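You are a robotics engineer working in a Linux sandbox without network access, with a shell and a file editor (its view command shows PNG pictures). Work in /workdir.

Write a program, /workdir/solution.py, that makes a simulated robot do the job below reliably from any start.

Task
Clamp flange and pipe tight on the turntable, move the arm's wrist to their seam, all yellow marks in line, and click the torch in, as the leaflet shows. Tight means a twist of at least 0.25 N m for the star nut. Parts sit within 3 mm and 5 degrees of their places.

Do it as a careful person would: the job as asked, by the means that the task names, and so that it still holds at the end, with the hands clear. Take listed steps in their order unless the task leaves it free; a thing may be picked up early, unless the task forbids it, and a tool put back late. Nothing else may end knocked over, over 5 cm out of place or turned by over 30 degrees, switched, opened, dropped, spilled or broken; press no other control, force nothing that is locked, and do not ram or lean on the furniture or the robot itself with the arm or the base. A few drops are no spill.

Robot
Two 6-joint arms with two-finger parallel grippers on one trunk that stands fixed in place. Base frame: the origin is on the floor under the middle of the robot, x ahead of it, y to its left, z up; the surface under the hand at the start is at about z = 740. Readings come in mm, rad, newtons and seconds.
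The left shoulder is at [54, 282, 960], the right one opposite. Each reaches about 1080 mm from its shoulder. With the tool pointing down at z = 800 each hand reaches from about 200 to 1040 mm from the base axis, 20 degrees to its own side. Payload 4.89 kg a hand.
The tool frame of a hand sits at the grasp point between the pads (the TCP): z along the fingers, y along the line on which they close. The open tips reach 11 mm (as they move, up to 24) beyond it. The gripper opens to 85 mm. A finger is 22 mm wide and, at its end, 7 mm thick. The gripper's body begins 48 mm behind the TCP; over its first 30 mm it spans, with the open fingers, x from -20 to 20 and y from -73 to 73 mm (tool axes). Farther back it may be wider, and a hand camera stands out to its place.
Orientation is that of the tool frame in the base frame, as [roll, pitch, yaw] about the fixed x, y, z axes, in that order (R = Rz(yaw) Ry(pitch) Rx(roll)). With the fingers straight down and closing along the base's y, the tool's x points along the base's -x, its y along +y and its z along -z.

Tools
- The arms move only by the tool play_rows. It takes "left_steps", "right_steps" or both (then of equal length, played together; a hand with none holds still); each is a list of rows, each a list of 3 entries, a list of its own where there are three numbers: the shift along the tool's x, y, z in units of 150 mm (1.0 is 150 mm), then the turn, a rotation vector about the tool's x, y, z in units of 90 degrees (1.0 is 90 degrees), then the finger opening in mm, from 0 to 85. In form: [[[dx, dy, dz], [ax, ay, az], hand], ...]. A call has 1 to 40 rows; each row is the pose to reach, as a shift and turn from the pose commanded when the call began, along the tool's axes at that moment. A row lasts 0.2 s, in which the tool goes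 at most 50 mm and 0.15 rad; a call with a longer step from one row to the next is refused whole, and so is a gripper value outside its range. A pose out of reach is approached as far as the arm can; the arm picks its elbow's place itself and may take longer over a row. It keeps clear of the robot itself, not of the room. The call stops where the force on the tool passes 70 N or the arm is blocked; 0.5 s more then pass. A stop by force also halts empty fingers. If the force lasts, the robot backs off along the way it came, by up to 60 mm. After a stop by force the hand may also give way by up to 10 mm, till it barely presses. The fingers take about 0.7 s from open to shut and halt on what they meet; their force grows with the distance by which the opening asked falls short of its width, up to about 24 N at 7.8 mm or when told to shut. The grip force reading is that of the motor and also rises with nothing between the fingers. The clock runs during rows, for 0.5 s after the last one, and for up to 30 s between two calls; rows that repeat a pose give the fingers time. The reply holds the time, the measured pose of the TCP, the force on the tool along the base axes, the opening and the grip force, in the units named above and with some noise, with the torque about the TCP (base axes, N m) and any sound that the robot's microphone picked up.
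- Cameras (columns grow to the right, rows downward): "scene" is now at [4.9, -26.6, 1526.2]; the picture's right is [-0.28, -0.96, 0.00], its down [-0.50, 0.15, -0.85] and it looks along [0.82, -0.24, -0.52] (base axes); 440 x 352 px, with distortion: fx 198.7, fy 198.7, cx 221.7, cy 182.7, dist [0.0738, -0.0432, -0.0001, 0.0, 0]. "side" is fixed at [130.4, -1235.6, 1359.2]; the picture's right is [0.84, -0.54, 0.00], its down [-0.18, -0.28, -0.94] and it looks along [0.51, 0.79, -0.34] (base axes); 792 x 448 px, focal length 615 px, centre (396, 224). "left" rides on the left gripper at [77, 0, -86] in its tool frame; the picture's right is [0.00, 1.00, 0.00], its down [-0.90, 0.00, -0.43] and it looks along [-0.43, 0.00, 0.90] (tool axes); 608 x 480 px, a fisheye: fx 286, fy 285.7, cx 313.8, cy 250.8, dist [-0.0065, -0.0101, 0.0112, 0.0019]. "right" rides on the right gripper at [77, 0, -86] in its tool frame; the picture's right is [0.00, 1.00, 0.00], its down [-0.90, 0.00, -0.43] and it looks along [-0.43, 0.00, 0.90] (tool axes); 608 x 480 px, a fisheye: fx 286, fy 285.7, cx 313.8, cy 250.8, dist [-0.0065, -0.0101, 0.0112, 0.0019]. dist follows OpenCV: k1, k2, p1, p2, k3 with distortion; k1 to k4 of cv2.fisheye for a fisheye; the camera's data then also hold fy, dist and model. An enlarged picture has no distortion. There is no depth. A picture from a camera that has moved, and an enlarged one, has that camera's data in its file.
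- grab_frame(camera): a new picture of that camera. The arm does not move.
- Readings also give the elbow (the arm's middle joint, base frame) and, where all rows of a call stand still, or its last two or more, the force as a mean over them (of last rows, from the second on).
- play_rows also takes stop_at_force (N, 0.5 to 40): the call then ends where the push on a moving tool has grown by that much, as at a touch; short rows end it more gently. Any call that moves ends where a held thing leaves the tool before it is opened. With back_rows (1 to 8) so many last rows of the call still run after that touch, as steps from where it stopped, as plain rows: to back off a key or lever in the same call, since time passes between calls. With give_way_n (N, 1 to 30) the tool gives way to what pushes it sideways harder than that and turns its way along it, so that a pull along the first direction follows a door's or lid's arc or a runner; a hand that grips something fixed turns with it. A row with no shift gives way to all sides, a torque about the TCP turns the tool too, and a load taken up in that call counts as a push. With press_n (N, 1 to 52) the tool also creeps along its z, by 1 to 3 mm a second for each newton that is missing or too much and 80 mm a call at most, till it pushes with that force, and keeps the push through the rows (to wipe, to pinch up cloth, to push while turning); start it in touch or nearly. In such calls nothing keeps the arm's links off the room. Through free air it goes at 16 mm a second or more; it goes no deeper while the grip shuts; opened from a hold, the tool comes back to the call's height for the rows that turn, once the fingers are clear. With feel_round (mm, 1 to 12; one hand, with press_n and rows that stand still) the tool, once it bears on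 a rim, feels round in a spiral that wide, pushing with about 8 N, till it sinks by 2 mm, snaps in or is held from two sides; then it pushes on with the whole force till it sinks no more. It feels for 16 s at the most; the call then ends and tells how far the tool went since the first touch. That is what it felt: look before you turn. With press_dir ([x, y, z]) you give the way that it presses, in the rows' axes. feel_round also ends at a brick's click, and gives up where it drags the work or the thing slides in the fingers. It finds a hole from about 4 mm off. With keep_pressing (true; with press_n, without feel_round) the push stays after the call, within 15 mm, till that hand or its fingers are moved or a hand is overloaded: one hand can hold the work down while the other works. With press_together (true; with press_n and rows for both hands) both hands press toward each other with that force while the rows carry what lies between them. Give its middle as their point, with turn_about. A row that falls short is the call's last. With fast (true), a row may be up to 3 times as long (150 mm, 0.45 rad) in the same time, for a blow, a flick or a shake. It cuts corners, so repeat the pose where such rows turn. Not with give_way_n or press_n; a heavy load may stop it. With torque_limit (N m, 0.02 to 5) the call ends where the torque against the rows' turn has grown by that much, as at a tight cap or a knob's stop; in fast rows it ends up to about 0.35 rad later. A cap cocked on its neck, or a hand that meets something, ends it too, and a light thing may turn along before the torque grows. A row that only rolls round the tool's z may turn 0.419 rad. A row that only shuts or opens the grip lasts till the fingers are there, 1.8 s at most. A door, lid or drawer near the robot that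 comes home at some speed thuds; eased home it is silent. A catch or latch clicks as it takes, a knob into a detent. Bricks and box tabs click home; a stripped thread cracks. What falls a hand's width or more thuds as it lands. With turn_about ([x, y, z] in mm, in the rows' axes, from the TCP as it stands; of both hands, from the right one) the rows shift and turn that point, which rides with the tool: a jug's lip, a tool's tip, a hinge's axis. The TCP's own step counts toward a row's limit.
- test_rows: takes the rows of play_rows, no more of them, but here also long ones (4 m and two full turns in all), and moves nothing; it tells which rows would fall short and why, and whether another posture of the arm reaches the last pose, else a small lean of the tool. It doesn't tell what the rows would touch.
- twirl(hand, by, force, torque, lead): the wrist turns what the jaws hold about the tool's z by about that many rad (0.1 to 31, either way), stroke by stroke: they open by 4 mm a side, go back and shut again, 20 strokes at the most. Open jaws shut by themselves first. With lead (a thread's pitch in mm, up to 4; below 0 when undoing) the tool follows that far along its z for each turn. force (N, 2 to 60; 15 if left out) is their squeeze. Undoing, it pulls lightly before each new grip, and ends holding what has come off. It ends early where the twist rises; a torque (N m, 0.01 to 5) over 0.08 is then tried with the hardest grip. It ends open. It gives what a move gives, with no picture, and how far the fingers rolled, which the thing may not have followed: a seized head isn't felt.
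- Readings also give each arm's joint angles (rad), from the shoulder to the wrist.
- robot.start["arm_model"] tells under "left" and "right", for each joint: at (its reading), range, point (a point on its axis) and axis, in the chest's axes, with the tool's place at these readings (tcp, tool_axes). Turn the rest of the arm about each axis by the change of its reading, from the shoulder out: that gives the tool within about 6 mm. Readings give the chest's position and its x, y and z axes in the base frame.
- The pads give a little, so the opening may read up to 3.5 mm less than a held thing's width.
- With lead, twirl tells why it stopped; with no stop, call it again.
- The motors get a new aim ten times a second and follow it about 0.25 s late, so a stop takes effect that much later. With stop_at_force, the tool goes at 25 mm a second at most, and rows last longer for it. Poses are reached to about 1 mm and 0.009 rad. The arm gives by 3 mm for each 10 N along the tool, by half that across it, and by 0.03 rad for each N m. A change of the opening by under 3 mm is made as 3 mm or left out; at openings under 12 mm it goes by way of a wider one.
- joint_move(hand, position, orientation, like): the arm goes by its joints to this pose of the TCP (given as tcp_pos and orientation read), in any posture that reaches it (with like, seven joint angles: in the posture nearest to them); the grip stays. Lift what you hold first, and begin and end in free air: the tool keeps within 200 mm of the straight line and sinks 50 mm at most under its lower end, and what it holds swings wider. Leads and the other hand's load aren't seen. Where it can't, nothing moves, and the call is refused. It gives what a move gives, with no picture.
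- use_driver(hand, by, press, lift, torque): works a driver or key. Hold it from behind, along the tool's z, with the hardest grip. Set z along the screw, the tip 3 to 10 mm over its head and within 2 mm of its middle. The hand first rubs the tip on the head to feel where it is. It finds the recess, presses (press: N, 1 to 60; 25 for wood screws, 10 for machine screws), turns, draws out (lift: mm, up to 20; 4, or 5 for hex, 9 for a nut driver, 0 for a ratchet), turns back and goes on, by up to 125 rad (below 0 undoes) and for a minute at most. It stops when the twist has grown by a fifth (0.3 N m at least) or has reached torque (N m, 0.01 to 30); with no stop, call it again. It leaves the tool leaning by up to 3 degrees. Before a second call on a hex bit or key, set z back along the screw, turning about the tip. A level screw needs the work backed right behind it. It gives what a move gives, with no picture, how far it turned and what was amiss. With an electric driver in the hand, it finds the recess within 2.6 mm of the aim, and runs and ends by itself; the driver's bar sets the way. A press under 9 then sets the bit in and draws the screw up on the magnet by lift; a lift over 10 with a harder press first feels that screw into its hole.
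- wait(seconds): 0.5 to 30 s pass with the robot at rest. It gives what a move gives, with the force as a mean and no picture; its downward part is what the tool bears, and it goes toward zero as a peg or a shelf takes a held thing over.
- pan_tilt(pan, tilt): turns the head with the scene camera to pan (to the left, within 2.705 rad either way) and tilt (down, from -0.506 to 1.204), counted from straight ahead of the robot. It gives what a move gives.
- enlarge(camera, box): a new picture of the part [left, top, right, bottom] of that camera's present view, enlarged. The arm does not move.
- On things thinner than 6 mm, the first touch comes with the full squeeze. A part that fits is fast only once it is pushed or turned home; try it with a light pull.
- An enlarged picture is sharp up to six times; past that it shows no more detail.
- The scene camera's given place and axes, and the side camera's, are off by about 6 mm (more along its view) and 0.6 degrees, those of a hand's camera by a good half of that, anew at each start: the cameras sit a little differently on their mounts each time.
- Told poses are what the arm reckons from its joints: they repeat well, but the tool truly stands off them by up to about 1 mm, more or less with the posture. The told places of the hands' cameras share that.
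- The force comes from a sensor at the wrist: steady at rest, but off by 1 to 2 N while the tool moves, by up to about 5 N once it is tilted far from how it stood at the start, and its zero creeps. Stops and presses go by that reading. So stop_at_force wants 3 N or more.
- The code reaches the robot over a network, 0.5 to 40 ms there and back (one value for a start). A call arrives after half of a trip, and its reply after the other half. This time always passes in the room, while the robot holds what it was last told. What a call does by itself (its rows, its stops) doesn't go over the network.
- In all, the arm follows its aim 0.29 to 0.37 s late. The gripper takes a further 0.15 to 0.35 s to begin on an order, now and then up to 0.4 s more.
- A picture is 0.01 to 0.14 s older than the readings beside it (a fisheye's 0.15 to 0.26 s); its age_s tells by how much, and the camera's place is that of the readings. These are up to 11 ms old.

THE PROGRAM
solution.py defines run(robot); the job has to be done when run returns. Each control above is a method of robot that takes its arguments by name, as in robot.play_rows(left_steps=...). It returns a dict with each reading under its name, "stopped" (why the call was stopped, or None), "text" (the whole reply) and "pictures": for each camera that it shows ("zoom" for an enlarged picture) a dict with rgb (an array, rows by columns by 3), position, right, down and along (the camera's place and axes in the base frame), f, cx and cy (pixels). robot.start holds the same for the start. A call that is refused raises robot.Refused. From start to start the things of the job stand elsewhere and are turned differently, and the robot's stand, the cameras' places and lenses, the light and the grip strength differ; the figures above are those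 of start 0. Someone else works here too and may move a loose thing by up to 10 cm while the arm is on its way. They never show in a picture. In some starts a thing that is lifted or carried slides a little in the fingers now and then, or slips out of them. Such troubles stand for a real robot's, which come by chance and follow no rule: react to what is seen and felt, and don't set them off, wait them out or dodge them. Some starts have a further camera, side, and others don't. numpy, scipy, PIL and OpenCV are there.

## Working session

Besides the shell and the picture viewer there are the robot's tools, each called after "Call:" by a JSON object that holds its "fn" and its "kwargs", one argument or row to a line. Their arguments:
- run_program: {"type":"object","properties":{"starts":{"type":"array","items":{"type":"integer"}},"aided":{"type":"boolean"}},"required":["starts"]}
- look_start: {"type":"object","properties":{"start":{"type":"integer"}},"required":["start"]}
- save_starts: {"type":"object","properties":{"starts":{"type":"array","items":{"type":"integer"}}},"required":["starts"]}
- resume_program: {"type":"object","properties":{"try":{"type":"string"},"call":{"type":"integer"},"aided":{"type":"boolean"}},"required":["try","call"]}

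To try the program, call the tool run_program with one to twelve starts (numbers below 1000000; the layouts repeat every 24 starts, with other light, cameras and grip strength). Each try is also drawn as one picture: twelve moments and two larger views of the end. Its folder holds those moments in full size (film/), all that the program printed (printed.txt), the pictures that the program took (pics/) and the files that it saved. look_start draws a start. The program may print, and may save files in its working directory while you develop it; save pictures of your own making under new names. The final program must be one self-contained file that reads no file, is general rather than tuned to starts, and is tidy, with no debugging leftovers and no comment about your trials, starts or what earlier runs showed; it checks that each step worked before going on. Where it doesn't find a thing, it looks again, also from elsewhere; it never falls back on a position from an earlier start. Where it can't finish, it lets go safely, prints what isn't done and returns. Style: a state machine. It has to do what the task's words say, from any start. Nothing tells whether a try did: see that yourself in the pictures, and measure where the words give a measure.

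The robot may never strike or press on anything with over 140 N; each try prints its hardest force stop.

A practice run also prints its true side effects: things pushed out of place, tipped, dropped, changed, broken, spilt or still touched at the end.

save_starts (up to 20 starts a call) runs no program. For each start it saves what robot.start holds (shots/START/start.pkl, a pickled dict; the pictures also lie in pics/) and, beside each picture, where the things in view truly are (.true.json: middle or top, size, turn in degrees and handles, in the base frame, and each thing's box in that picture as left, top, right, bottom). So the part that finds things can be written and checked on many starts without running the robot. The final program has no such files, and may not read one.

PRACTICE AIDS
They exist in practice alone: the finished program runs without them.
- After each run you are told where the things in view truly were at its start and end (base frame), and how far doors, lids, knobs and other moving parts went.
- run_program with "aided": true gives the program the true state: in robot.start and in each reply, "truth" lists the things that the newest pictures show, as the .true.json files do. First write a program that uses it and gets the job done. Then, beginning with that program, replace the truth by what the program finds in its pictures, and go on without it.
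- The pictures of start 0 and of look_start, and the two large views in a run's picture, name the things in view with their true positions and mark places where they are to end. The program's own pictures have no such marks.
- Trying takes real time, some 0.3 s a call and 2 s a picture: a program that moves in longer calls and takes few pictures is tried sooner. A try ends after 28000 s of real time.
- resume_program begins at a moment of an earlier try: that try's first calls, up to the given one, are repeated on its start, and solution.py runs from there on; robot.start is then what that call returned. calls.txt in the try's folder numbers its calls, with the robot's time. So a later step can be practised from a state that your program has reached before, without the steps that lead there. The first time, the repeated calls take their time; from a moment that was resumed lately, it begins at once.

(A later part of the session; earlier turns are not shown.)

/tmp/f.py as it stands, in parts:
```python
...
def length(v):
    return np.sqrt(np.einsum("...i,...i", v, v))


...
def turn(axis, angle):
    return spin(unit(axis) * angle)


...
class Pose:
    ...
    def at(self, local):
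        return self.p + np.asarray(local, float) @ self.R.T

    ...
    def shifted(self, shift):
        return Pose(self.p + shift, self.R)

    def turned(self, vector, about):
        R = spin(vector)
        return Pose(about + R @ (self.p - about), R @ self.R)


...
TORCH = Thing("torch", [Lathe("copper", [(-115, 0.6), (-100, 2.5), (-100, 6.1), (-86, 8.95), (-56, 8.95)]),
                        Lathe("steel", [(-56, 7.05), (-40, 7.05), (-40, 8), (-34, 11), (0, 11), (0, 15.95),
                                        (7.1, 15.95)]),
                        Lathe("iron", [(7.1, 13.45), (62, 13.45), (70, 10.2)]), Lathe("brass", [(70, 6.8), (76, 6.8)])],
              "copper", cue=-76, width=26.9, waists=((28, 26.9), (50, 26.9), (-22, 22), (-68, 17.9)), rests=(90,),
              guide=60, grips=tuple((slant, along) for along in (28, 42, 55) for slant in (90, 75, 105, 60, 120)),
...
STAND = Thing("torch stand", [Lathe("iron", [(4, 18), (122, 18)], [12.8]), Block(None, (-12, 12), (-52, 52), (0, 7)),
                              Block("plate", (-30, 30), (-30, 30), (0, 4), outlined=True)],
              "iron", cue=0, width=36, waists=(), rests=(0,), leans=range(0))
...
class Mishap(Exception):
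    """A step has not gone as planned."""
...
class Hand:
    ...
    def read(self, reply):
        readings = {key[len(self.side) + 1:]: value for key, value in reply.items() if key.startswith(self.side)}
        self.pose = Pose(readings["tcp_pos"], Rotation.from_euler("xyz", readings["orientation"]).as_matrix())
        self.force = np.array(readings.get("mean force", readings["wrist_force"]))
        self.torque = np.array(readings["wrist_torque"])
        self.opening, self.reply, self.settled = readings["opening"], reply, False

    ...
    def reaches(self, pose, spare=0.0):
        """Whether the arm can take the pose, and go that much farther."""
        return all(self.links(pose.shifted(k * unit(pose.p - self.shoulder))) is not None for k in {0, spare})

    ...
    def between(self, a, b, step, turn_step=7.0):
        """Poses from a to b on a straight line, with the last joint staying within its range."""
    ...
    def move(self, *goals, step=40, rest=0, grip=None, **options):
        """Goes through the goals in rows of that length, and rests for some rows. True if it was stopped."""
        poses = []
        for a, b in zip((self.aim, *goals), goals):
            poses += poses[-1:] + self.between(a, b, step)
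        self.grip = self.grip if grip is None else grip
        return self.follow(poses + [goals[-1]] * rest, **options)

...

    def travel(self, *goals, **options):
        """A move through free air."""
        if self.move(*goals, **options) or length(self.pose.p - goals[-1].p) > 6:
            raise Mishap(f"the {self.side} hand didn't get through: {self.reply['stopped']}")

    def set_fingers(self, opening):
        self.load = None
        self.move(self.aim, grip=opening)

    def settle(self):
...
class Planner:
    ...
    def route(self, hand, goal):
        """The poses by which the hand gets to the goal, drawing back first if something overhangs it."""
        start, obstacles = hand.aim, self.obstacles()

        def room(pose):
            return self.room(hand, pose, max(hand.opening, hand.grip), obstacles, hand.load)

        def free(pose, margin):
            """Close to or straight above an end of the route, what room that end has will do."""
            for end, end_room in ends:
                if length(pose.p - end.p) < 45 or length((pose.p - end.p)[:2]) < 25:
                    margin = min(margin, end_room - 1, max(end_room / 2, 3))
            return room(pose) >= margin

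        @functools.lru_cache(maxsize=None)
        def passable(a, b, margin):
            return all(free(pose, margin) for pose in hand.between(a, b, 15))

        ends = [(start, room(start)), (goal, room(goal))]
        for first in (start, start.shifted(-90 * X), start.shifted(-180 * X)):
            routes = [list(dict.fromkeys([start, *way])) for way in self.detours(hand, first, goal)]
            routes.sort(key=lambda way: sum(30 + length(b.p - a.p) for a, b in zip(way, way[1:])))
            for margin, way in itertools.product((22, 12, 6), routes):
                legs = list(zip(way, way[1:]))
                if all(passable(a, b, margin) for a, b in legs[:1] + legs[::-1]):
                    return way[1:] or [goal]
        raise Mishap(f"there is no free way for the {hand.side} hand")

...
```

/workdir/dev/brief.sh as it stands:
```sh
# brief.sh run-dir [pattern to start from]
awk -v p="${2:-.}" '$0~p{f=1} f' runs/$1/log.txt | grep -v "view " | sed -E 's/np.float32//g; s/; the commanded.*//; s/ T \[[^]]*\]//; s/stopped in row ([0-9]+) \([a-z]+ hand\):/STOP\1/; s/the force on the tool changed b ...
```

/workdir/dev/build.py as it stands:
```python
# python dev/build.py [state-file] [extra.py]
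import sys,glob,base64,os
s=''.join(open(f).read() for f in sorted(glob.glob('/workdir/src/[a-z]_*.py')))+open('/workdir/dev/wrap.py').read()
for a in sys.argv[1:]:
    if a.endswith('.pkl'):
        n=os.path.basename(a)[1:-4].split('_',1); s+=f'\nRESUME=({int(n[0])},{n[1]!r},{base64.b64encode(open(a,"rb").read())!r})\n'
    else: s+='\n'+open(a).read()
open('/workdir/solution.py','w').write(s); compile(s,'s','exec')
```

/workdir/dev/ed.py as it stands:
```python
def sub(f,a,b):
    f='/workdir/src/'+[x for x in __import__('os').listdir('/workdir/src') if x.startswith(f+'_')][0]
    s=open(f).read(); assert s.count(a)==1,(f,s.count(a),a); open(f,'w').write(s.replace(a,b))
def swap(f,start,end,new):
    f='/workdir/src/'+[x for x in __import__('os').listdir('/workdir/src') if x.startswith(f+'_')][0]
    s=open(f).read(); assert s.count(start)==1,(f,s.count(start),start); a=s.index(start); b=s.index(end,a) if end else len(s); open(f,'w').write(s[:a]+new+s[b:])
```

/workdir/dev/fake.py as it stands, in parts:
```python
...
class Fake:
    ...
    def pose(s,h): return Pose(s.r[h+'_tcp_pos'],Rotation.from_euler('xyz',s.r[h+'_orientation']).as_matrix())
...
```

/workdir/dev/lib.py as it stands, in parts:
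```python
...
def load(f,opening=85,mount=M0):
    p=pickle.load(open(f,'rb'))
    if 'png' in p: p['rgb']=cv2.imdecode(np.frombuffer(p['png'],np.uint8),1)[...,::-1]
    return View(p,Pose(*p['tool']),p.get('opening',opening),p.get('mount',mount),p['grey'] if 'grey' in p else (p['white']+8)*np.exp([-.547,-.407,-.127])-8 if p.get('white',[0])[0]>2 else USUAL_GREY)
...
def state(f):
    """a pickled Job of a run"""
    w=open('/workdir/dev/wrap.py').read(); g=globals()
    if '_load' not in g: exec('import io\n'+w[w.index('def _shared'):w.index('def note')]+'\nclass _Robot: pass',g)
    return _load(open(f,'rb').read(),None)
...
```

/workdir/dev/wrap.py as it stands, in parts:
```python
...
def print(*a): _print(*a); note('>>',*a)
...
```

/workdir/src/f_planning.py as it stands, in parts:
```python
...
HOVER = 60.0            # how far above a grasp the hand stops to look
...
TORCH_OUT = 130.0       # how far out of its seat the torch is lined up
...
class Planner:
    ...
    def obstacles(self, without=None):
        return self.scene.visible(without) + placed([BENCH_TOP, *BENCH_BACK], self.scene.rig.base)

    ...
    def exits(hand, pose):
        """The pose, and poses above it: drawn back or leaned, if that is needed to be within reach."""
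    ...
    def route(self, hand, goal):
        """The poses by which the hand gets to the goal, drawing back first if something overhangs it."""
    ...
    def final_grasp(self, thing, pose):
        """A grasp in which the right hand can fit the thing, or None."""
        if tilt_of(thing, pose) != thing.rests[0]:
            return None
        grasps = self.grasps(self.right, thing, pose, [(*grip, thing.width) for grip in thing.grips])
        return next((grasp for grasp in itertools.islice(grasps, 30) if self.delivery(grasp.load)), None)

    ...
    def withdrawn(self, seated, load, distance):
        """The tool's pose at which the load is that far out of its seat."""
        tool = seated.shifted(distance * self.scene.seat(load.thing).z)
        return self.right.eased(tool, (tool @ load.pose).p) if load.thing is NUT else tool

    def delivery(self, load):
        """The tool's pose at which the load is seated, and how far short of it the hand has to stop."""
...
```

Call:
{"fn": "run_program", "kwargs": {
  "starts": [108,109,110,111,112,113,114,115,116,117,118,119]
}}

```text
start 108: the program ran to its end; ended at 543 s after 214 calls; force stops 0; side effects: none; picture: runs/032_start108/film.png
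truly, at the start (base frame, mm): copper mandrel middle [713.0, -50.0, 758.0], turned -82.0 degrees; steel flange middle [837.0, -96.0, 746.0], turned -119.0 degrees; pipe stub middle [659.0, -266.0, 765.0], turned -170.0 degrees; brass clamp washer middle [689.0, 38.0, 745.0], turned -82.0 degrees; star nut middle [915.0, 114.0, 755.0], turned 130.0 degrees; teaching torch middle [752.0, -740.0, 756.0], turned 72.0 degrees; wrist middle [743.0, -512.0, 901.0], turned to 0.0 degrees (shut 0.0, open 60.0); forearm middle [788.0, -452.0, 910.0], turned to 45.0 degrees (shut 15.0, open 120.0); upper arm middle [856.0, -440.0, 945.0], turned to 90.0 degrees (shut -15.0, open 105.0)
truly, at the end (base frame, mm): copper mandrel middle [820.0, -230.0, 825.0], turned -100.0 degrees; steel flange middle [820.0, -230.0, 821.0], turned -89.0 degrees; pipe stub middle [820.0, -230.0, 852.0], turned -169.0 degrees; brass clamp washer middle [820.0, -230.0, 882.0], turned -112.0 degrees; star nut middle [820.0, -230.0, 902.0], turned 73.0 degrees; teaching torch middle [821.0, -317.0, 897.0], turned 150.0 degrees; wrist middle [829.0, -328.0, 893.0], turned to 45.4 degrees (shut 0.0, open 60.0)
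truly, parts that move: wrist turns from 0 (shut) to 60 (open) degrees: 0 at the start, 0 to 45.6 on the way, 45.4 at the end; forearm turns from 15 (shut) to 120 (open) degrees: 45 at the start, 44.5 to 90.4 on the way, 90.3 at the end; upper arm turns from -15 (shut) to 105 (open) degrees: 90 at the start, -0.6 to 90.5 on the way, -0.3 at the end
end: attempts {'star nut': 2, 'torch': 2}

start 109: the program ran to its end; ended at 561 s after 228 calls; force stops 0; side effects: none; picture: runs/032_start109/film.png
truly, at the start (base frame, mm): copper mandrel middle [747.0, 86.0, 758.0], turned 79.0 degrees; steel flange middle [684.0, -47.0, 746.0], turned 135.0 degrees; pipe stub middle [947.0, 198.0, 765.0], turned 121.0 degrees; brass clamp washer middle [901.0, 71.0, 745.0], turned -89.0 degrees; star nut middle [866.0, 153.0, 755.0], turned 3.0 degrees; teaching torch middle [1032.0, -304.0, 756.0], turned 94.0 degrees; forearm middle [788.0, -302.0, 910.0], turned to 45.0 degrees (shut 15.0, open 120.0); wrist middle [743.0, -362.0, 901.0], turned to 0.0 degrees (shut 0.0, open 60.0); upper arm middle [856.0, -290.0, 945.0], turned to 90.0 degrees (shut -15.0, open 105.0)
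truly, at the end (base frame, mm): copper mandrel middle [820.0, -80.0, 825.0], turned 67.0 degrees; steel flange middle [821.0, -80.0, 821.0], turned 131.0 degrees; pipe stub middle [821.0, -80.0, 852.0], turned 70.0 degrees; brass clamp washer middle [820.0, -80.0, 882.0], turned -99.0 degrees; star nut middle [820.0, -80.0, 902.0], turned -40.0 degrees; teaching torch middle [820.0, -167.0, 897.0], turned 135.0 degrees
truly, parts that move: forearm turns from 15 (shut) to 120 (open) degrees: 45 at the start, 44.5 to 90.6 on the way, 90.1 at the end; wrist turns from 0 (shut) to 60 (open) degrees: 0 at the start, 0 to 45.4 on the way, 45.4 at the end; upper arm turns from -15 (shut) to 105 (open) degrees: 90 at the start, -0.4 to 90.1 on the way, -0 at the end
end: attempts {'pipe': 2, 'star nut': 2, 'torch': 2}

start 110: the program ran to its end; ended at 550 s after 216 calls; force stops 0; side effects: none; picture: runs/032_start110/film.png
truly, at the start (base frame, mm): copper mandrel middle [682.0, 34.0, 758.0], turned 18.0 degrees; steel flange middle [856.0, 174.0, 746.0], turned -104.0 degrees; pipe stub middle [810.0, 287.0, 765.0], turned -126.0 degrees; brass clamp washer middle [796.0, 36.0, 745.0], turned -122.0 degrees; star nut middle [673.0, -77.0, 755.0], turned 17.0 degrees; teaching torch middle [778.0, -494.0, 756.0], turned -118.0 degrees; forearm middle [788.0, -352.0, 910.0], turned to 45.0 degrees (shut 15.0, open 120.0); wrist middle [743.0, -412.0, 901.0], turned to 0.0 degrees (shut 0.0, open 60.0); upper arm middle [856.0, -340.0, 945.0], turned to 90.0 degrees (shut -15.0, open 105.0)
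truly, at the end (base frame, mm): copper mandrel middle [820.0, -130.0, 825.0], turned -5.0 degrees; steel flange middle [820.0, -130.0, 821.0], turned -125.0 degrees; pipe stub middle [821.0, -130.0, 852.0], turned -146.0 degrees; brass clamp washer middle [820.0, -130.0, 882.0], turned -127.0 degrees; star nut middle [820.0, -130.0, 902.0], turned -15.0 degrees; teaching torch middle [820.0, -218.0, 897.0], turned 81.0 degrees
truly, parts that move: forearm turns from 15 (shut) to 120 (open) degrees: 45 at the start, 44.7 to 90.2 on the way, 90.2 at the end; wrist turns from 0 (shut) to 60 (open) degrees: 0 at the start, 0 to 45.5 on the way, 45.4 at the end; upper arm turns from -15 (shut) to 105 (open) degrees: 90 at the start, -0.4 to 90.1 on the way, -0.1 at the end
end: attempts {'pipe': 2, 'torch': 2}

start 111: the program ran to its end; ended at 593 s after 239 calls; force stops 0; side effects: none; picture: runs/032_start111/film.png
truly, at the start (base frame, mm): copper mandrel middle [887.0, 233.0, 758.0], turned 88.0 degrees; steel flange middle [663.0, -19.0, 746.0], turned 101.0 degrees; pipe stub middle [977.0, 154.0, 765.0], turned -169.0 degrees; brass clamp washer middle [695.0, 176.0, 745.0], turned 95.0 degrees; star nut middle [821.0, 5.0, 755.0], turned 166.0 degrees; teaching torch middle [874.0, -625.0, 756.0], turned 141.0 degrees; forearm middle [788.0, -352.0, 910.0], turned to 45.0 degrees (shut 15.0, open 120.0); wrist middle [743.0, -412.0, 901.0], turned to 0.0 degrees (shut 0.0, open 60.0); upper arm middle [856.0, -340.0, 945.0], turned to 90.0 degrees (shut -15.0, open 105.0)
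truly, at the end (base frame, mm): copper mandrel middle [820.0, -130.0, 825.0], turned 55.0 degrees; steel flange middle [820.0, -130.0, 821.0], turned 95.0 degrees; pipe stub middle [820.0, -130.0, 852.0], turned 172.0 degrees; brass clamp washer middle [820.0, -130.0, 882.0], turned 75.0 degrees; star nut middle [820.0, -130.0, 902.0], turned 130.0 degrees; teaching torch middle [820.0, -218.0, 897.0], turned 150.0 degrees
truly, parts that move: forearm turns from 15 (shut) to 120 (open) degrees: 45 at the start, 44.8 to 90.3 on the way, 90.2 at the end; wrist turns from 0 (shut) to 60 (open) degrees: 0 at the start, 0 to 45.5 on the way, 45.4 at the end; upper arm turns from -15 (shut) to 105 (open) degrees: 90 at the start, -0.6 to 90.1 on the way, -0.1 at the end
Trouble: the right hand didn't get through: None
end: attempts {'mandrel': 2, 'pipe': 2, 'torch': 4}

start 112: the program ran to its end; ended at 607 s after 249 calls; force stops 0; side effects: none; picture: runs/032_start112/film.png
truly, at the start (base frame, mm): copper mandrel middle [790.0, 172.0, 758.0], turned 42.0 degrees; steel flange middle [793.0, -1.0, 746.0], turned 31.0 degrees; pipe stub middle [718.0, 58.0, 765.0], turned 100.0 degrees; brass clamp washer middle [947.0, 62.0, 745.0], turned -9.0 degrees; star nut middle [655.0, -165.0, 755.0], turned 49.0 degrees; teaching torch middle [878.0, -500.0, 756.0], turned 49.0 degrees; forearm middle [788.0, -352.0, 910.0], turned to 45.0 degrees (shut 15.0, open 120.0); wrist middle [743.0, -412.0, 901.0], turned to 0.0 degrees (shut 0.0, open 60.0); upper arm middle [856.0, -340.0, 945.0], turned to 90.0 degrees (shut -15.0, open 105.0)
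truly, at the end (base frame, mm): copper mandrel middle [820.0, -130.0, 825.0], turned 25.0 degrees; steel flange middle [820.0, -130.0, 821.0], turned 70.0 degrees; pipe stub middle [819.0, -130.0, 852.0], turned 80.0 degrees; brass clamp washer middle [820.0, -130.0, 882.0], turned 16.0 degrees; star nut middle [820.0, -130.0, 902.0], turned 21.0 degrees; teaching torch middle [820.0, -218.0, 897.0], turned 78.0 degrees
truly, parts that move: forearm turns from 15 (shut) to 120 (open) degrees: 45 at the start, 44.6 to 90.6 on the way, 90.2 at the end; wrist turns from 0 (shut) to 60 (open) degrees: 0 at the start, 0 to 46 on the way, 45.4 at the end; upper arm turns from -15 (shut) to 105 (open) degrees: 90 at the start, -0.3 to 90.2 on the way, -0.1 at the end
Trouble: the fingers didn't close on the pipe
Trouble: the torch slipped out
end: attempts {'pipe': 3, 'washer': 2, 'torch': 4}

start 113: the program ran to its end; ended at 551 s after 218 calls; force stops 0; side effects: none; picture: runs/032_start113/film.png
truly, at the start (base frame, mm): copper mandrel middle [877.0, 28.0, 758.0], turned 98.0 degrees; steel flange middle [816.0, 171.0, 746.0], turned -164.0 degrees; pipe stub middle [668.0, -207.0, 765.0], turned -103.0 degrees; brass clamp washer middle [774.0, 10.0, 745.0], turned -159.0 degrees; star nut middle [924.0, 204.0, 755.0], turned -12.0 degrees; teaching torch middle [945.0, -457.0, 756.0], turned 93.0 degrees; wrist middle [743.0, -412.0, 901.0], turned to 0.0 degrees (shut 0.0, open 60.0); forearm middle [788.0, -352.0, 910.0], turned to 45.0 degrees (shut 15.0, open 120.0); upper arm middle [856.0, -340.0, 945.0], turned to 90.0 degrees (shut -15.0, open 105.0)
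truly, at the end (base frame, mm): copper mandrel middle [820.0, -130.0, 825.0], turned 90.0 degrees; steel flange middle [820.0, -130.0, 821.0], turned -180.0 degrees; pipe stub middle [819.0, -130.0, 852.0], turned -108.0 degrees; brass clamp washer middle [820.0, -130.0, 882.0], turned -163.0 degrees; star nut middle [820.0, -130.0, 902.0], turned -76.0 degrees; teaching torch middle [820.0, -218.0, 897.0], turned -2.0 degrees
truly, parts that move: wrist turns from 0 (shut) to 60 (open) degrees: 0 at the start, 0 to 46.2 on the way, 45.4 at the end; forearm turns from 15 (shut) to 120 (open) degrees: 45 at the start, 44.3 to 90.8 on the way, 90.2 at the end; upper arm turns from -15 (shut) to 105 (open) degrees: 90 at the start, -0.5 to 90.3 on the way, -0.1 at the end
end: attempts {'star nut': 2, 'torch': 2}

start 114: the program ran to its end; ended at 600 s after 234 calls; force stops 0; side effects: none; picture: runs/032_start114/film.png
truly, at the start (base frame, mm): copper mandrel middle [832.0, 162.0, 758.0], turned -70.0 degrees; steel flange middle [896.0, 33.0, 746.0], turned 4.0 degrees; pipe stub middle [707.0, 23.0, 765.0], turned -53.0 degrees; brass clamp washer middle [716.0, -125.0, 745.0], turned 100.0 degrees; star nut middle [921.0, 207.0, 755.0], turned -24.0 degrees; teaching torch middle [810.0, -390.0, 761.0], turned -179.0 degrees; forearm middle [788.0, -352.0, 910.0], turned to 45.0 degrees (shut 15.0, open 120.0); wrist middle [743.0, -412.0, 901.0], turned to 0.0 degrees (shut 0.0, open 60.0); upper arm middle [856.0, -340.0, 945.0], turned to 90.0 degrees (shut -15.0, open 105.0)
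truly, at the end (base frame, mm): copper mandrel middle [820.0, -130.0, 825.0], turned -93.0 degrees; steel flange middle [819.0, -130.0, 821.0], turned -1.0 degrees; pipe stub middle [819.0, -130.0, 852.0], turned -58.0 degrees; brass clamp washer middle [820.0, -130.0, 882.0], turned 94.0 degrees; star nut middle [820.0, -130.0, 902.0], turned -99.0 degrees; teaching torch middle [820.0, -218.0, 897.0], turned 158.0 degrees
truly, parts that move: forearm turns from 15 (shut) to 120 (open) degrees: 45 at the start, 44.8 to 91.5 on the way, 90.3 at the end; wrist turns from 0 (shut) to 60 (open) degrees: 0 at the start, 0 to 45.4 on the way, 45.4 at the end; upper arm turns from -15 (shut) to 105 (open) degrees: 90 at the start, -0.4 to 90.2 on the way, -0.2 at the end
Trouble: the flange slipped out
end: attempts {'flange': 3, 'star nut': 2, 'torch': 2}

start 115: the program ran to its end; ended at 523 s after 202 calls; force stops 0; side effects: none; picture: runs/032_start115/film.png
truly, at the start (base frame, mm): copper mandrel middle [964.0, -59.0, 758.0], turned -175.0 degrees; steel flange middle [931.0, 97.0, 746.0], turned -135.0 degrees; pipe stub middle [771.0, 150.0, 765.0], turned -25.0 degrees; brass clamp washer middle [678.0, 140.0, 745.0], turned 150.0 degrees; star nut middle [729.0, -186.0, 755.0], turned -149.0 degrees; teaching torch middle [761.0, -549.0, 756.0], turned 70.0 degrees; wrist middle [743.0, -462.0, 901.0], turned to 0.0 degrees (shut 0.0, open 60.0); forearm middle [788.0, -402.0, 910.0], turned to 45.0 degrees (shut 15.0, open 120.0); upper arm middle [856.0, -390.0, 945.0], turned to 90.0 degrees (shut -15.0, open 105.0)
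truly, at the end (base frame, mm): copper mandrel middle [820.0, -180.0, 825.0], turned -133.0 degrees; steel flange middle [820.0, -180.0, 821.0], turned -138.0 degrees; pipe stub middle [820.0, -180.0, 852.0], turned -45.0 degrees; brass clamp washer middle [820.0, -180.0, 882.0], turned 133.0 degrees; star nut middle [820.0, -180.0, 902.0], turned -174.0 degrees; teaching torch middle [820.0, -267.0, 897.0], turned 152.0 degrees; wrist middle [829.0, -278.0, 893.0], turned to 45.4 degrees (shut 0.0, open 60.0)
truly, parts that move: wrist turns from 0 (shut) to 60 (open) degrees: 0 at the start, 0 to 46.4 on the way, 45.4 at the end; forearm turns from 15 (shut) to 120 (open) degrees: 45 at the start, 44.5 to 90.5 on the way, 90.2 at the end; upper arm turns from -15 (shut) to 105 (open) degrees: 90 at the start, -0.5 to 90.1 on the way, -0.2 at the end
end: attempts {'torch': 2}

start 116: the program ran to its end; ended at 649 s after 260 calls; force stops 0; side effects: none; picture: runs/032_start116/film.png
truly, at the start (base frame, mm): copper mandrel middle [756.0, 190.0, 758.0], turned 154.0 degrees; steel flange middle [964.0, 18.0, 746.0], turned -50.0 degrees; pipe stub middle [779.0, 17.0, 765.0], turned -178.0 degrees; brass clamp washer middle [963.0, 176.0, 745.0], turned -104.0 degrees; star nut middle [848.0, 7.0, 755.0], turned 176.0 degrees; teaching torch middle [929.0, -462.0, 758.0], turned -21.0 degrees; wrist middle [743.0, -412.0, 901.0], turned to 0.0 degrees (shut 0.0, open 60.0); forearm middle [788.0, -352.0, 910.0], turned to 45.0 degrees (shut 15.0, open 120.0); upper arm middle [856.0, -340.0, 945.0], turned to 90.0 degrees (shut -15.0, open 105.0)
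truly, at the end (base frame, mm): copper mandrel middle [820.0, -130.0, 825.0], turned 135.0 degrees; steel flange middle [820.0, -130.0, 821.0], turned -24.0 degrees; pipe stub middle [820.0, -130.0, 852.0], turned 177.0 degrees; brass clamp washer middle [820.0, -130.0, 882.0], turned -138.0 degrees; star nut middle [820.0, -130.0, 902.0], turned 143.0 degrees; teaching torch middle [820.0, -218.0, 897.0], turned 30.0 degrees
truly, parts that move: wrist turns from 0 (shut) to 60 (open) degrees: 0 at the start, 0 to 45.6 on the way, 45.4 at the end; forearm turns from 15 (shut) to 120 (open) degrees: 45 at the start, 44.7 to 91.2 on the way, 90.3 at the end; upper arm turns from -15 (shut) to 105 (open) degrees: 90 at the start, -0.4 to 90.4 on the way, -0.2 at the end
Trouble: there is no free way for the right hand
Trouble: the torch slipped out
end: attempts {'flange': 2, 'washer': 2, 'torch': 6}

start 117: the program ran to its end; ended at 583 s after 234 calls; force stops 0; side effects: none; picture: runs/032_start117/film.png
truly, at the start (base frame, mm): copper mandrel middle [762.0, 76.0, 758.0], turned -133.0 degrees; steel flange middle [736.0, 211.0, 746.0], turned -66.0 degrees; pipe stub middle [896.0, -46.0, 765.0], turned -18.0 degrees; brass clamp washer middle [722.0, -127.0, 745.0], turned 5.0 degrees; star nut middle [974.0, 19.0, 755.0], turned -17.0 degrees; teaching torch middle [762.0, -561.0, 756.0], turned -122.0 degrees; forearm middle [788.0, -402.0, 910.0], turned to 45.0 degrees (shut 15.0, open 120.0); wrist middle [743.0, -462.0, 901.0], turned to 0.0 degrees (shut 0.0, open 60.0); upper arm middle [856.0, -390.0, 945.0], turned to 90.0 degrees (shut -15.0, open 105.0)
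truly, at the end (base frame, mm): copper mandrel middle [820.0, -180.0, 825.0], turned -156.0 degrees; steel flange middle [820.0, -180.0, 821.0], turned -85.0 degrees; pipe stub middle [820.0, -179.0, 852.0], turned -23.0 degrees; brass clamp washer middle [820.0, -180.0, 882.0], turned 0.0 degrees; star nut middle [820.0, -180.0, 902.0], turned -7.0 degrees; teaching torch middle [820.0, -268.0, 897.0], turned 85.0 degrees; wrist middle [829.0, -278.0, 893.0], turned to 45.4 degrees (shut 0.0, open 60.0)
truly, parts that move: forearm turns from 15 (shut) to 120 (open) degrees: 45 at the start, 44.5 to 90.4 on the way, 90.3 at the end; wrist turns from 0 (shut) to 60 (open) degrees: 0 at the start, 0 to 45.6 on the way, 45.4 at the end; upper arm turns from -15 (shut) to 105 (open) degrees: 90 at the start, -0.5 to 90.3 on the way, -0.2 at the end
Trouble: the fingers didn't close on the flange
end: attempts {'flange': 3, 'star nut': 2, 'torch': 2}

start 118: the program ran to its end; ended at 566 s after 225 calls; force stops 0; side effects: none; picture: runs/032_start118/film.png
truly, at the start (base frame, mm): copper mandrel middle [670.0, -58.0, 758.0], turned 59.0 degrees; steel flange middle [663.0, 79.0, 746.0], turned 112.0 degrees; pipe stub middle [713.0, 232.0, 765.0], turned 146.0 degrees; brass clamp washer middle [804.0, 72.0, 745.0], turned 162.0 degrees; star nut middle [780.0, 227.0, 755.0], turned 71.0 degrees; teaching torch middle [761.0, -454.0, 756.0], turned -151.0 degrees; forearm middle [788.0, -352.0, 910.0], turned to 45.0 degrees (shut 15.0, open 120.0); wrist middle [743.0, -412.0, 901.0], turned to 0.0 degrees (shut 0.0, open 60.0); upper arm middle [856.0, -340.0, 945.0], turned to 90.0 degrees (shut -15.0, open 105.0)
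truly, at the end (base frame, mm): copper mandrel middle [820.0, -130.0, 825.0], turned 55.0 degrees; steel flange middle [820.0, -130.0, 821.0], turned 89.0 degrees; pipe stub middle [819.0, -130.0, 852.0], turned 126.0 degrees; brass clamp washer middle [820.0, -130.0, 882.0], turned 157.0 degrees; star nut middle [820.0, -130.0, 902.0], turned 21.0 degrees; teaching torch middle [821.0, -217.0, 897.0], turned 150.0 degrees
truly, parts that move: forearm turns from 15 (shut) to 120 (open) degrees: 45 at the start, 44.1 to 90.3 on the way, 90.2 at the end; wrist turns from 0 (shut) to 60 (open) degrees: 0 at the start, 0 to 45.6 on the way, 45.4 at the end; upper arm turns from -15 (shut) to 105 (open) degrees: 90 at the start, -0.6 to 90.1 on the way, -0.3 at the end
end: attempts {'pipe': 2, 'star nut': 2, 'torch': 2}

start 119: the program ran to its end; ended at 525 s after 201 calls; force stops 0; side effects: none; picture: runs/032_start119/film.png
truly, at the start (base frame, mm): copper mandrel middle [662.0, -44.0, 758.0], turned -78.0 degrees; steel flange middle [743.0, 28.0, 746.0], turned 71.0 degrees; pipe stub middle [817.0, 227.0, 765.0], turned -131.0 degrees; brass clamp washer middle [786.0, 163.0, 745.0], turned 102.0 degrees; star nut middle [651.0, 103.0, 755.0], turned -65.0 degrees; teaching torch middle [927.0, -559.0, 756.0], turned -113.0 degrees; forearm middle [788.0, -352.0, 910.0], turned to 45.0 degrees (shut 15.0, open 120.0); upper arm middle [856.0, -340.0, 945.0], turned to 90.0 degrees (shut -15.0, open 105.0); wrist middle [743.0, -412.0, 901.0], turned to 0.0 degrees (shut 0.0, open 60.0)
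truly, at the end (base frame, mm): copper mandrel middle [820.0, -130.0, 825.0], turned -84.0 degrees; steel flange middle [820.0, -130.0, 821.0], turned 67.0 degrees; pipe stub middle [819.0, -130.0, 852.0], turned -151.0 degrees; brass clamp washer middle [820.0, -130.0, 882.0], turned 82.0 degrees; star nut middle [820.0, -130.0, 902.0], turned -108.0 degrees; teaching torch middle [820.0, -217.0, 897.0], turned 149.0 degrees
truly, parts that move: forearm turns from 15 (shut) to 120 (open) degrees: 45 at the start, 44.4 to 90.9 on the way, 90.1 at the end; upper arm turns from -15 (shut) to 105 (open) degrees: 90 at the start, -0.4 to 90.2 on the way, -0.2 at the end; wrist turns from 0 (shut) to 60 (open) degrees: 0 at the start, 0 to 45.9 on the way, 45.4 at the end
end: attempts {'torch': 2}
```

```bash
cd /workdir && sh dev/brief.sh 032_start111 "== approach torch" | head -24; grep -B1 -A1 "Trouble" runs/032_start111/log.txt | cut -c1-500; cat > dev/t64.py <<'E'
exec(open('/workdir/dev/lib.py').read())
job=state('runs/031_start1052/s226_insert.pkl'); P=job.planner; h=job.right; load=h.load
d=P.delivery(load); goal=P.withdrawn(d[0],load,TORCH_OUT); obs=P.obstacles()
print(job.scene.loose[STAND].p, job.scene.rig.base.p,(h.aim@load.pose).at(-115*Z))
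def room(p): return P.room(h,p,max(h.opening,h.grip),obs,load)
for a in range(0,360,45):
    w=turn(Z,a)@X
    print(a,np.round([room(h.aim.shifted(k*w)) for k in range(0,181,20)]), [round(max(min(room(q) for q in h.between(h.aim.shifted(k*w),p,15)) for p in P.exits(h,h.aim.shifted(k*w))[-4:]),0) for k in (30,60,120)])
E
python dev/t64.py
```

```text
== approach torch call 204
205  521.7 r [ 921.7 -651.4   84.1] z [0.0, 0.01, -1.0] q6 14 F [-0.2  0.6 -0.4] op 49.6 
>> Trouble: the right hand didn't get through: None
== recover torch call 205
206  523.0 r [ 921.5 -651.3   83.6] z [0.0, 0.01, -1.0] q6 14 F [-0.1  0.7 -0.3] op 69.6 
207  525.3 r [ 921.4 -651.3  123.9] z [0.0, 0.01, -1.0] q6 14 F [ 1.1  0.9 -1. ] op 69.6 
== next_step torch call 207
== find torch call 207
208  528.0 r [ 639.6 -458.2  388.1] z [0.35, -0.01, -0.94] q6 -19 F [ 1.6  1.  -0.5] op 85.1 
209  529.0 r [ 640.1 -458.4  388.2] z [0.35, -0.01, -0.94] q6 -19 F [ 1.1  0.6 -0.7] op 85.1 
identify torch [1.37] [ 891.3 -635.9  756.2] [ 0.8 -0.6  0. ]
== approach torch call 211
212  535.6 r [ 910.9 -652.8   85.4] z [-0.01, 0.01, -1.0] q6 15 F [ 0.6  0.  -0.6] op 49.3 
213  536.6 r [ 910.8 -652.8   85. ] z [-0.0, 0.01, -1.0] q6 15 F [ 0.7  0.6 -0.3] op 49.3 
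identify torch [1.35] [ 889.5 -637.5  755.6] [ 0.8 -0.6 -0. ]
215  539.0 r [ 909.5 -654.8   85.1] z [-0.0, 0.01, -1.0] q6 15 F [ 0.8  1.3 -0.6] op 49.3 
== pick torch call 215
216  542.0 r [ 909.3 -654.8   25.1] z [-0.0, 0.01, -1.0] q6 15 F [ 1.4  1.  -0.3] op 49.3 
217  544.2 r [ 909.3 -654.8   25.2] z [-0.0, 0.01, -1.0] q6 15 F [ 1.7  0.9 -0.2] op 26.9 
218  545.7 r [ 909.4 -654.9   85.2] z [-0.01, 0.01, -1.0] q6 15 F [ 0.7  1.1 -3.2] op 26.9 
== insert torch call 218
219  549.6 r [ 813.4 -337.   286.6] z [0.77, -0.45, -0.46] q6 56 F [ 3.3 -0.4 -3.5] op 26.9 
220  550.6 r [ 813.5 -337.3  286.7] z [0.77, -0.45, -0.46] q6 56 F [ 3.3 -0.3 -3.4] op 26.9 
load torch [1.26, 1.05, 1.22, 0.81, 1.2, 0.8, 0.81] moved [-0.3 -1.2 -0.6] [-0.  -0.2  0.2] mate [0. 0. 0.]
205  521.7 r [ 921.7 -651.4   84.1] z [0.0, 0.01, -1.0] q6 14 F [-0.2  0.6 -0.4] T [-0.11, -0.04, 0.0] op 49.6 
>> Trouble: the right hand didn't get through: None
== recover torch call 205
[ 870.1  -560.14  740.01] [ 919.55 -340.62  740.06] [ 938.04 -367.32  821.26]
0 [ 13. -inf -inf -inf -inf -inf -inf -inf -inf -inf] [-inf, -inf, -inf]
45 [ 13. -inf -inf -inf -inf -inf -inf -inf -inf -inf] [-inf, -inf, -inf]
90 [ 13.  -1. -10. -11. -12. -18. -16. -18. -17. -17.] [np.float64(-7.0), np.float64(-11.0), np.float64(-16.0)]
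135 [ 13.  -6. -11.  -1.  -1.   1.   8.  23.  18.  19.] [np.float64(-11.0), np.float64(2.0), np.float64(12.0)]
180 [ 13.   1. -14. -13.   1.   6.   5.   8.  23.  30.] [np.float64(-6.0), np.float64(-10.0), np.float64(11.0)]
225 [ 13.   1. -15. -16. -15. -17.  -3.  12.  24.  30.] [np.float64(-2.0), np.float64(-15.0), np.float64(-1.0)]
270 [ 13.  -2.  -8.  -6. -inf -inf -inf -inf -inf -inf] [np.float64(1.0), np.float64(2.0), -inf]
315 [ 13. -inf -inf -inf -inf -inf -inf -inf -inf -inf] [-inf, -inf, -inf]
```

```bash
cd /workdir && grep -n "205\|^ *20[3-6]" runs/032_start111/calls.txt | cut -c1-200 | head; cat >> dev/t64.py <<'E'
for a in (-60,-40,-20,20,40,60):
    f=h.aim.turned(a*Z,h.aim.p)
    print('turn',a,round(min(room(q) for q in h.between(h.aim,f,15)),1),[round(float(min(room(q) for q in h.between(f,p,15))),0) for p in P.exits(h,f)[-4:]])
job=state('runs/032_start111/s204_approach.pkl'); P=job.planner; h=job.right
g=P.final_grasp(TORCH,job.scene.loose[TORCH]); hv=g.pose.shifted(HOVER*Z); print(job.scene.loose[TORCH].p,hv.p,hv.z,[h.reaches(hv,s) for s in (0,1,2,4,8)]); print([(p.p,p.z) for p in P.route(h,hv)], h.aim.p)
E
python dev/t64.py | tail -8
```

```text
132:132 205.5 s wait
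133:133 205.5 s enlarge
203:203 514.0 s wait
204:204 514.0 s enlarge
205:205 521.7 s play_rows
206:206 523.0 s play_rows
turn -60 8.4 [12.0, 9.0, 12.0, 8.0]
turn -40 8.4 [9.0, 2.0, 9.0, 0.0]
turn -20 11.2 [11.0, 1.0, 11.0, -1.0]
turn 20 6.7 [5.0, 5.0, 5.0, 4.0]
turn 40 6.6 [10.0, 7.0, 10.0, 7.0]
turn 60 6.5 [10.0, 8.0, 10.0, 8.0]
[ 891.12 -636.02  756.12] [ 913.   -653.52  826.07] [-0.  0. -1.] [True, True, True, True, True]
[(array([ 903.36, -650.88,  980.  ]), array([-0.,  0., -1.])), (array([ 913.  , -653.52,  826.07]), array([-0.,  0., -1.]))] [ 909.59 -213.44 1049.36]
```

```bash
cd /workdir && python - <<'E'
exec(open('dev/ed.py').read())
sub('f','''for first in (start, start.shifted(-90 * X), start.shifted(-180 * X)):''','''for first in (start, start.turned(-55 * Z, start.p), start.turned(55 * Z, start.p), start.shifted(-120 * X)):''')
sub('f','''drawing back first if something overhangs it."""''','''turning or drawing back first if it is boxed in."""''')
swap('e','    def travel(self','    def set_fingers','''    def travel(self, *goals, **options):
        """A move through free air, and a short one after it if it has ended a little off."""
        stopped = self.move(*goals, **options)
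        if not stopped and 6 < length(self.pose.p - goals[-1].p) < 20:
            stopped = self.move(goals[-1], **options)
        if stopped or length(self.pose.p - goals[-1].p) > 6:
            raise Mishap(f"the {self.side} hand didn't get through: {self.reply['stopped'] or 'it fell short'}")

''')
E
python dev/t63.py | tail -1; python dev/final.py /tmp/f.py; python dev/build.py; cp -r src bak/src_033
```

```text
[array([ 925.37, -510.47,  829.91]), array([ 915.42, -509.43,  980.  ]), array([ 807.33, -336.2 , 1040.  ]), array([ 807.33, -336.2 , 1030.4 ])] 1.1097345352172852
used once __matmul__ 67
unused in edges {'eye'}
1780 lines
```

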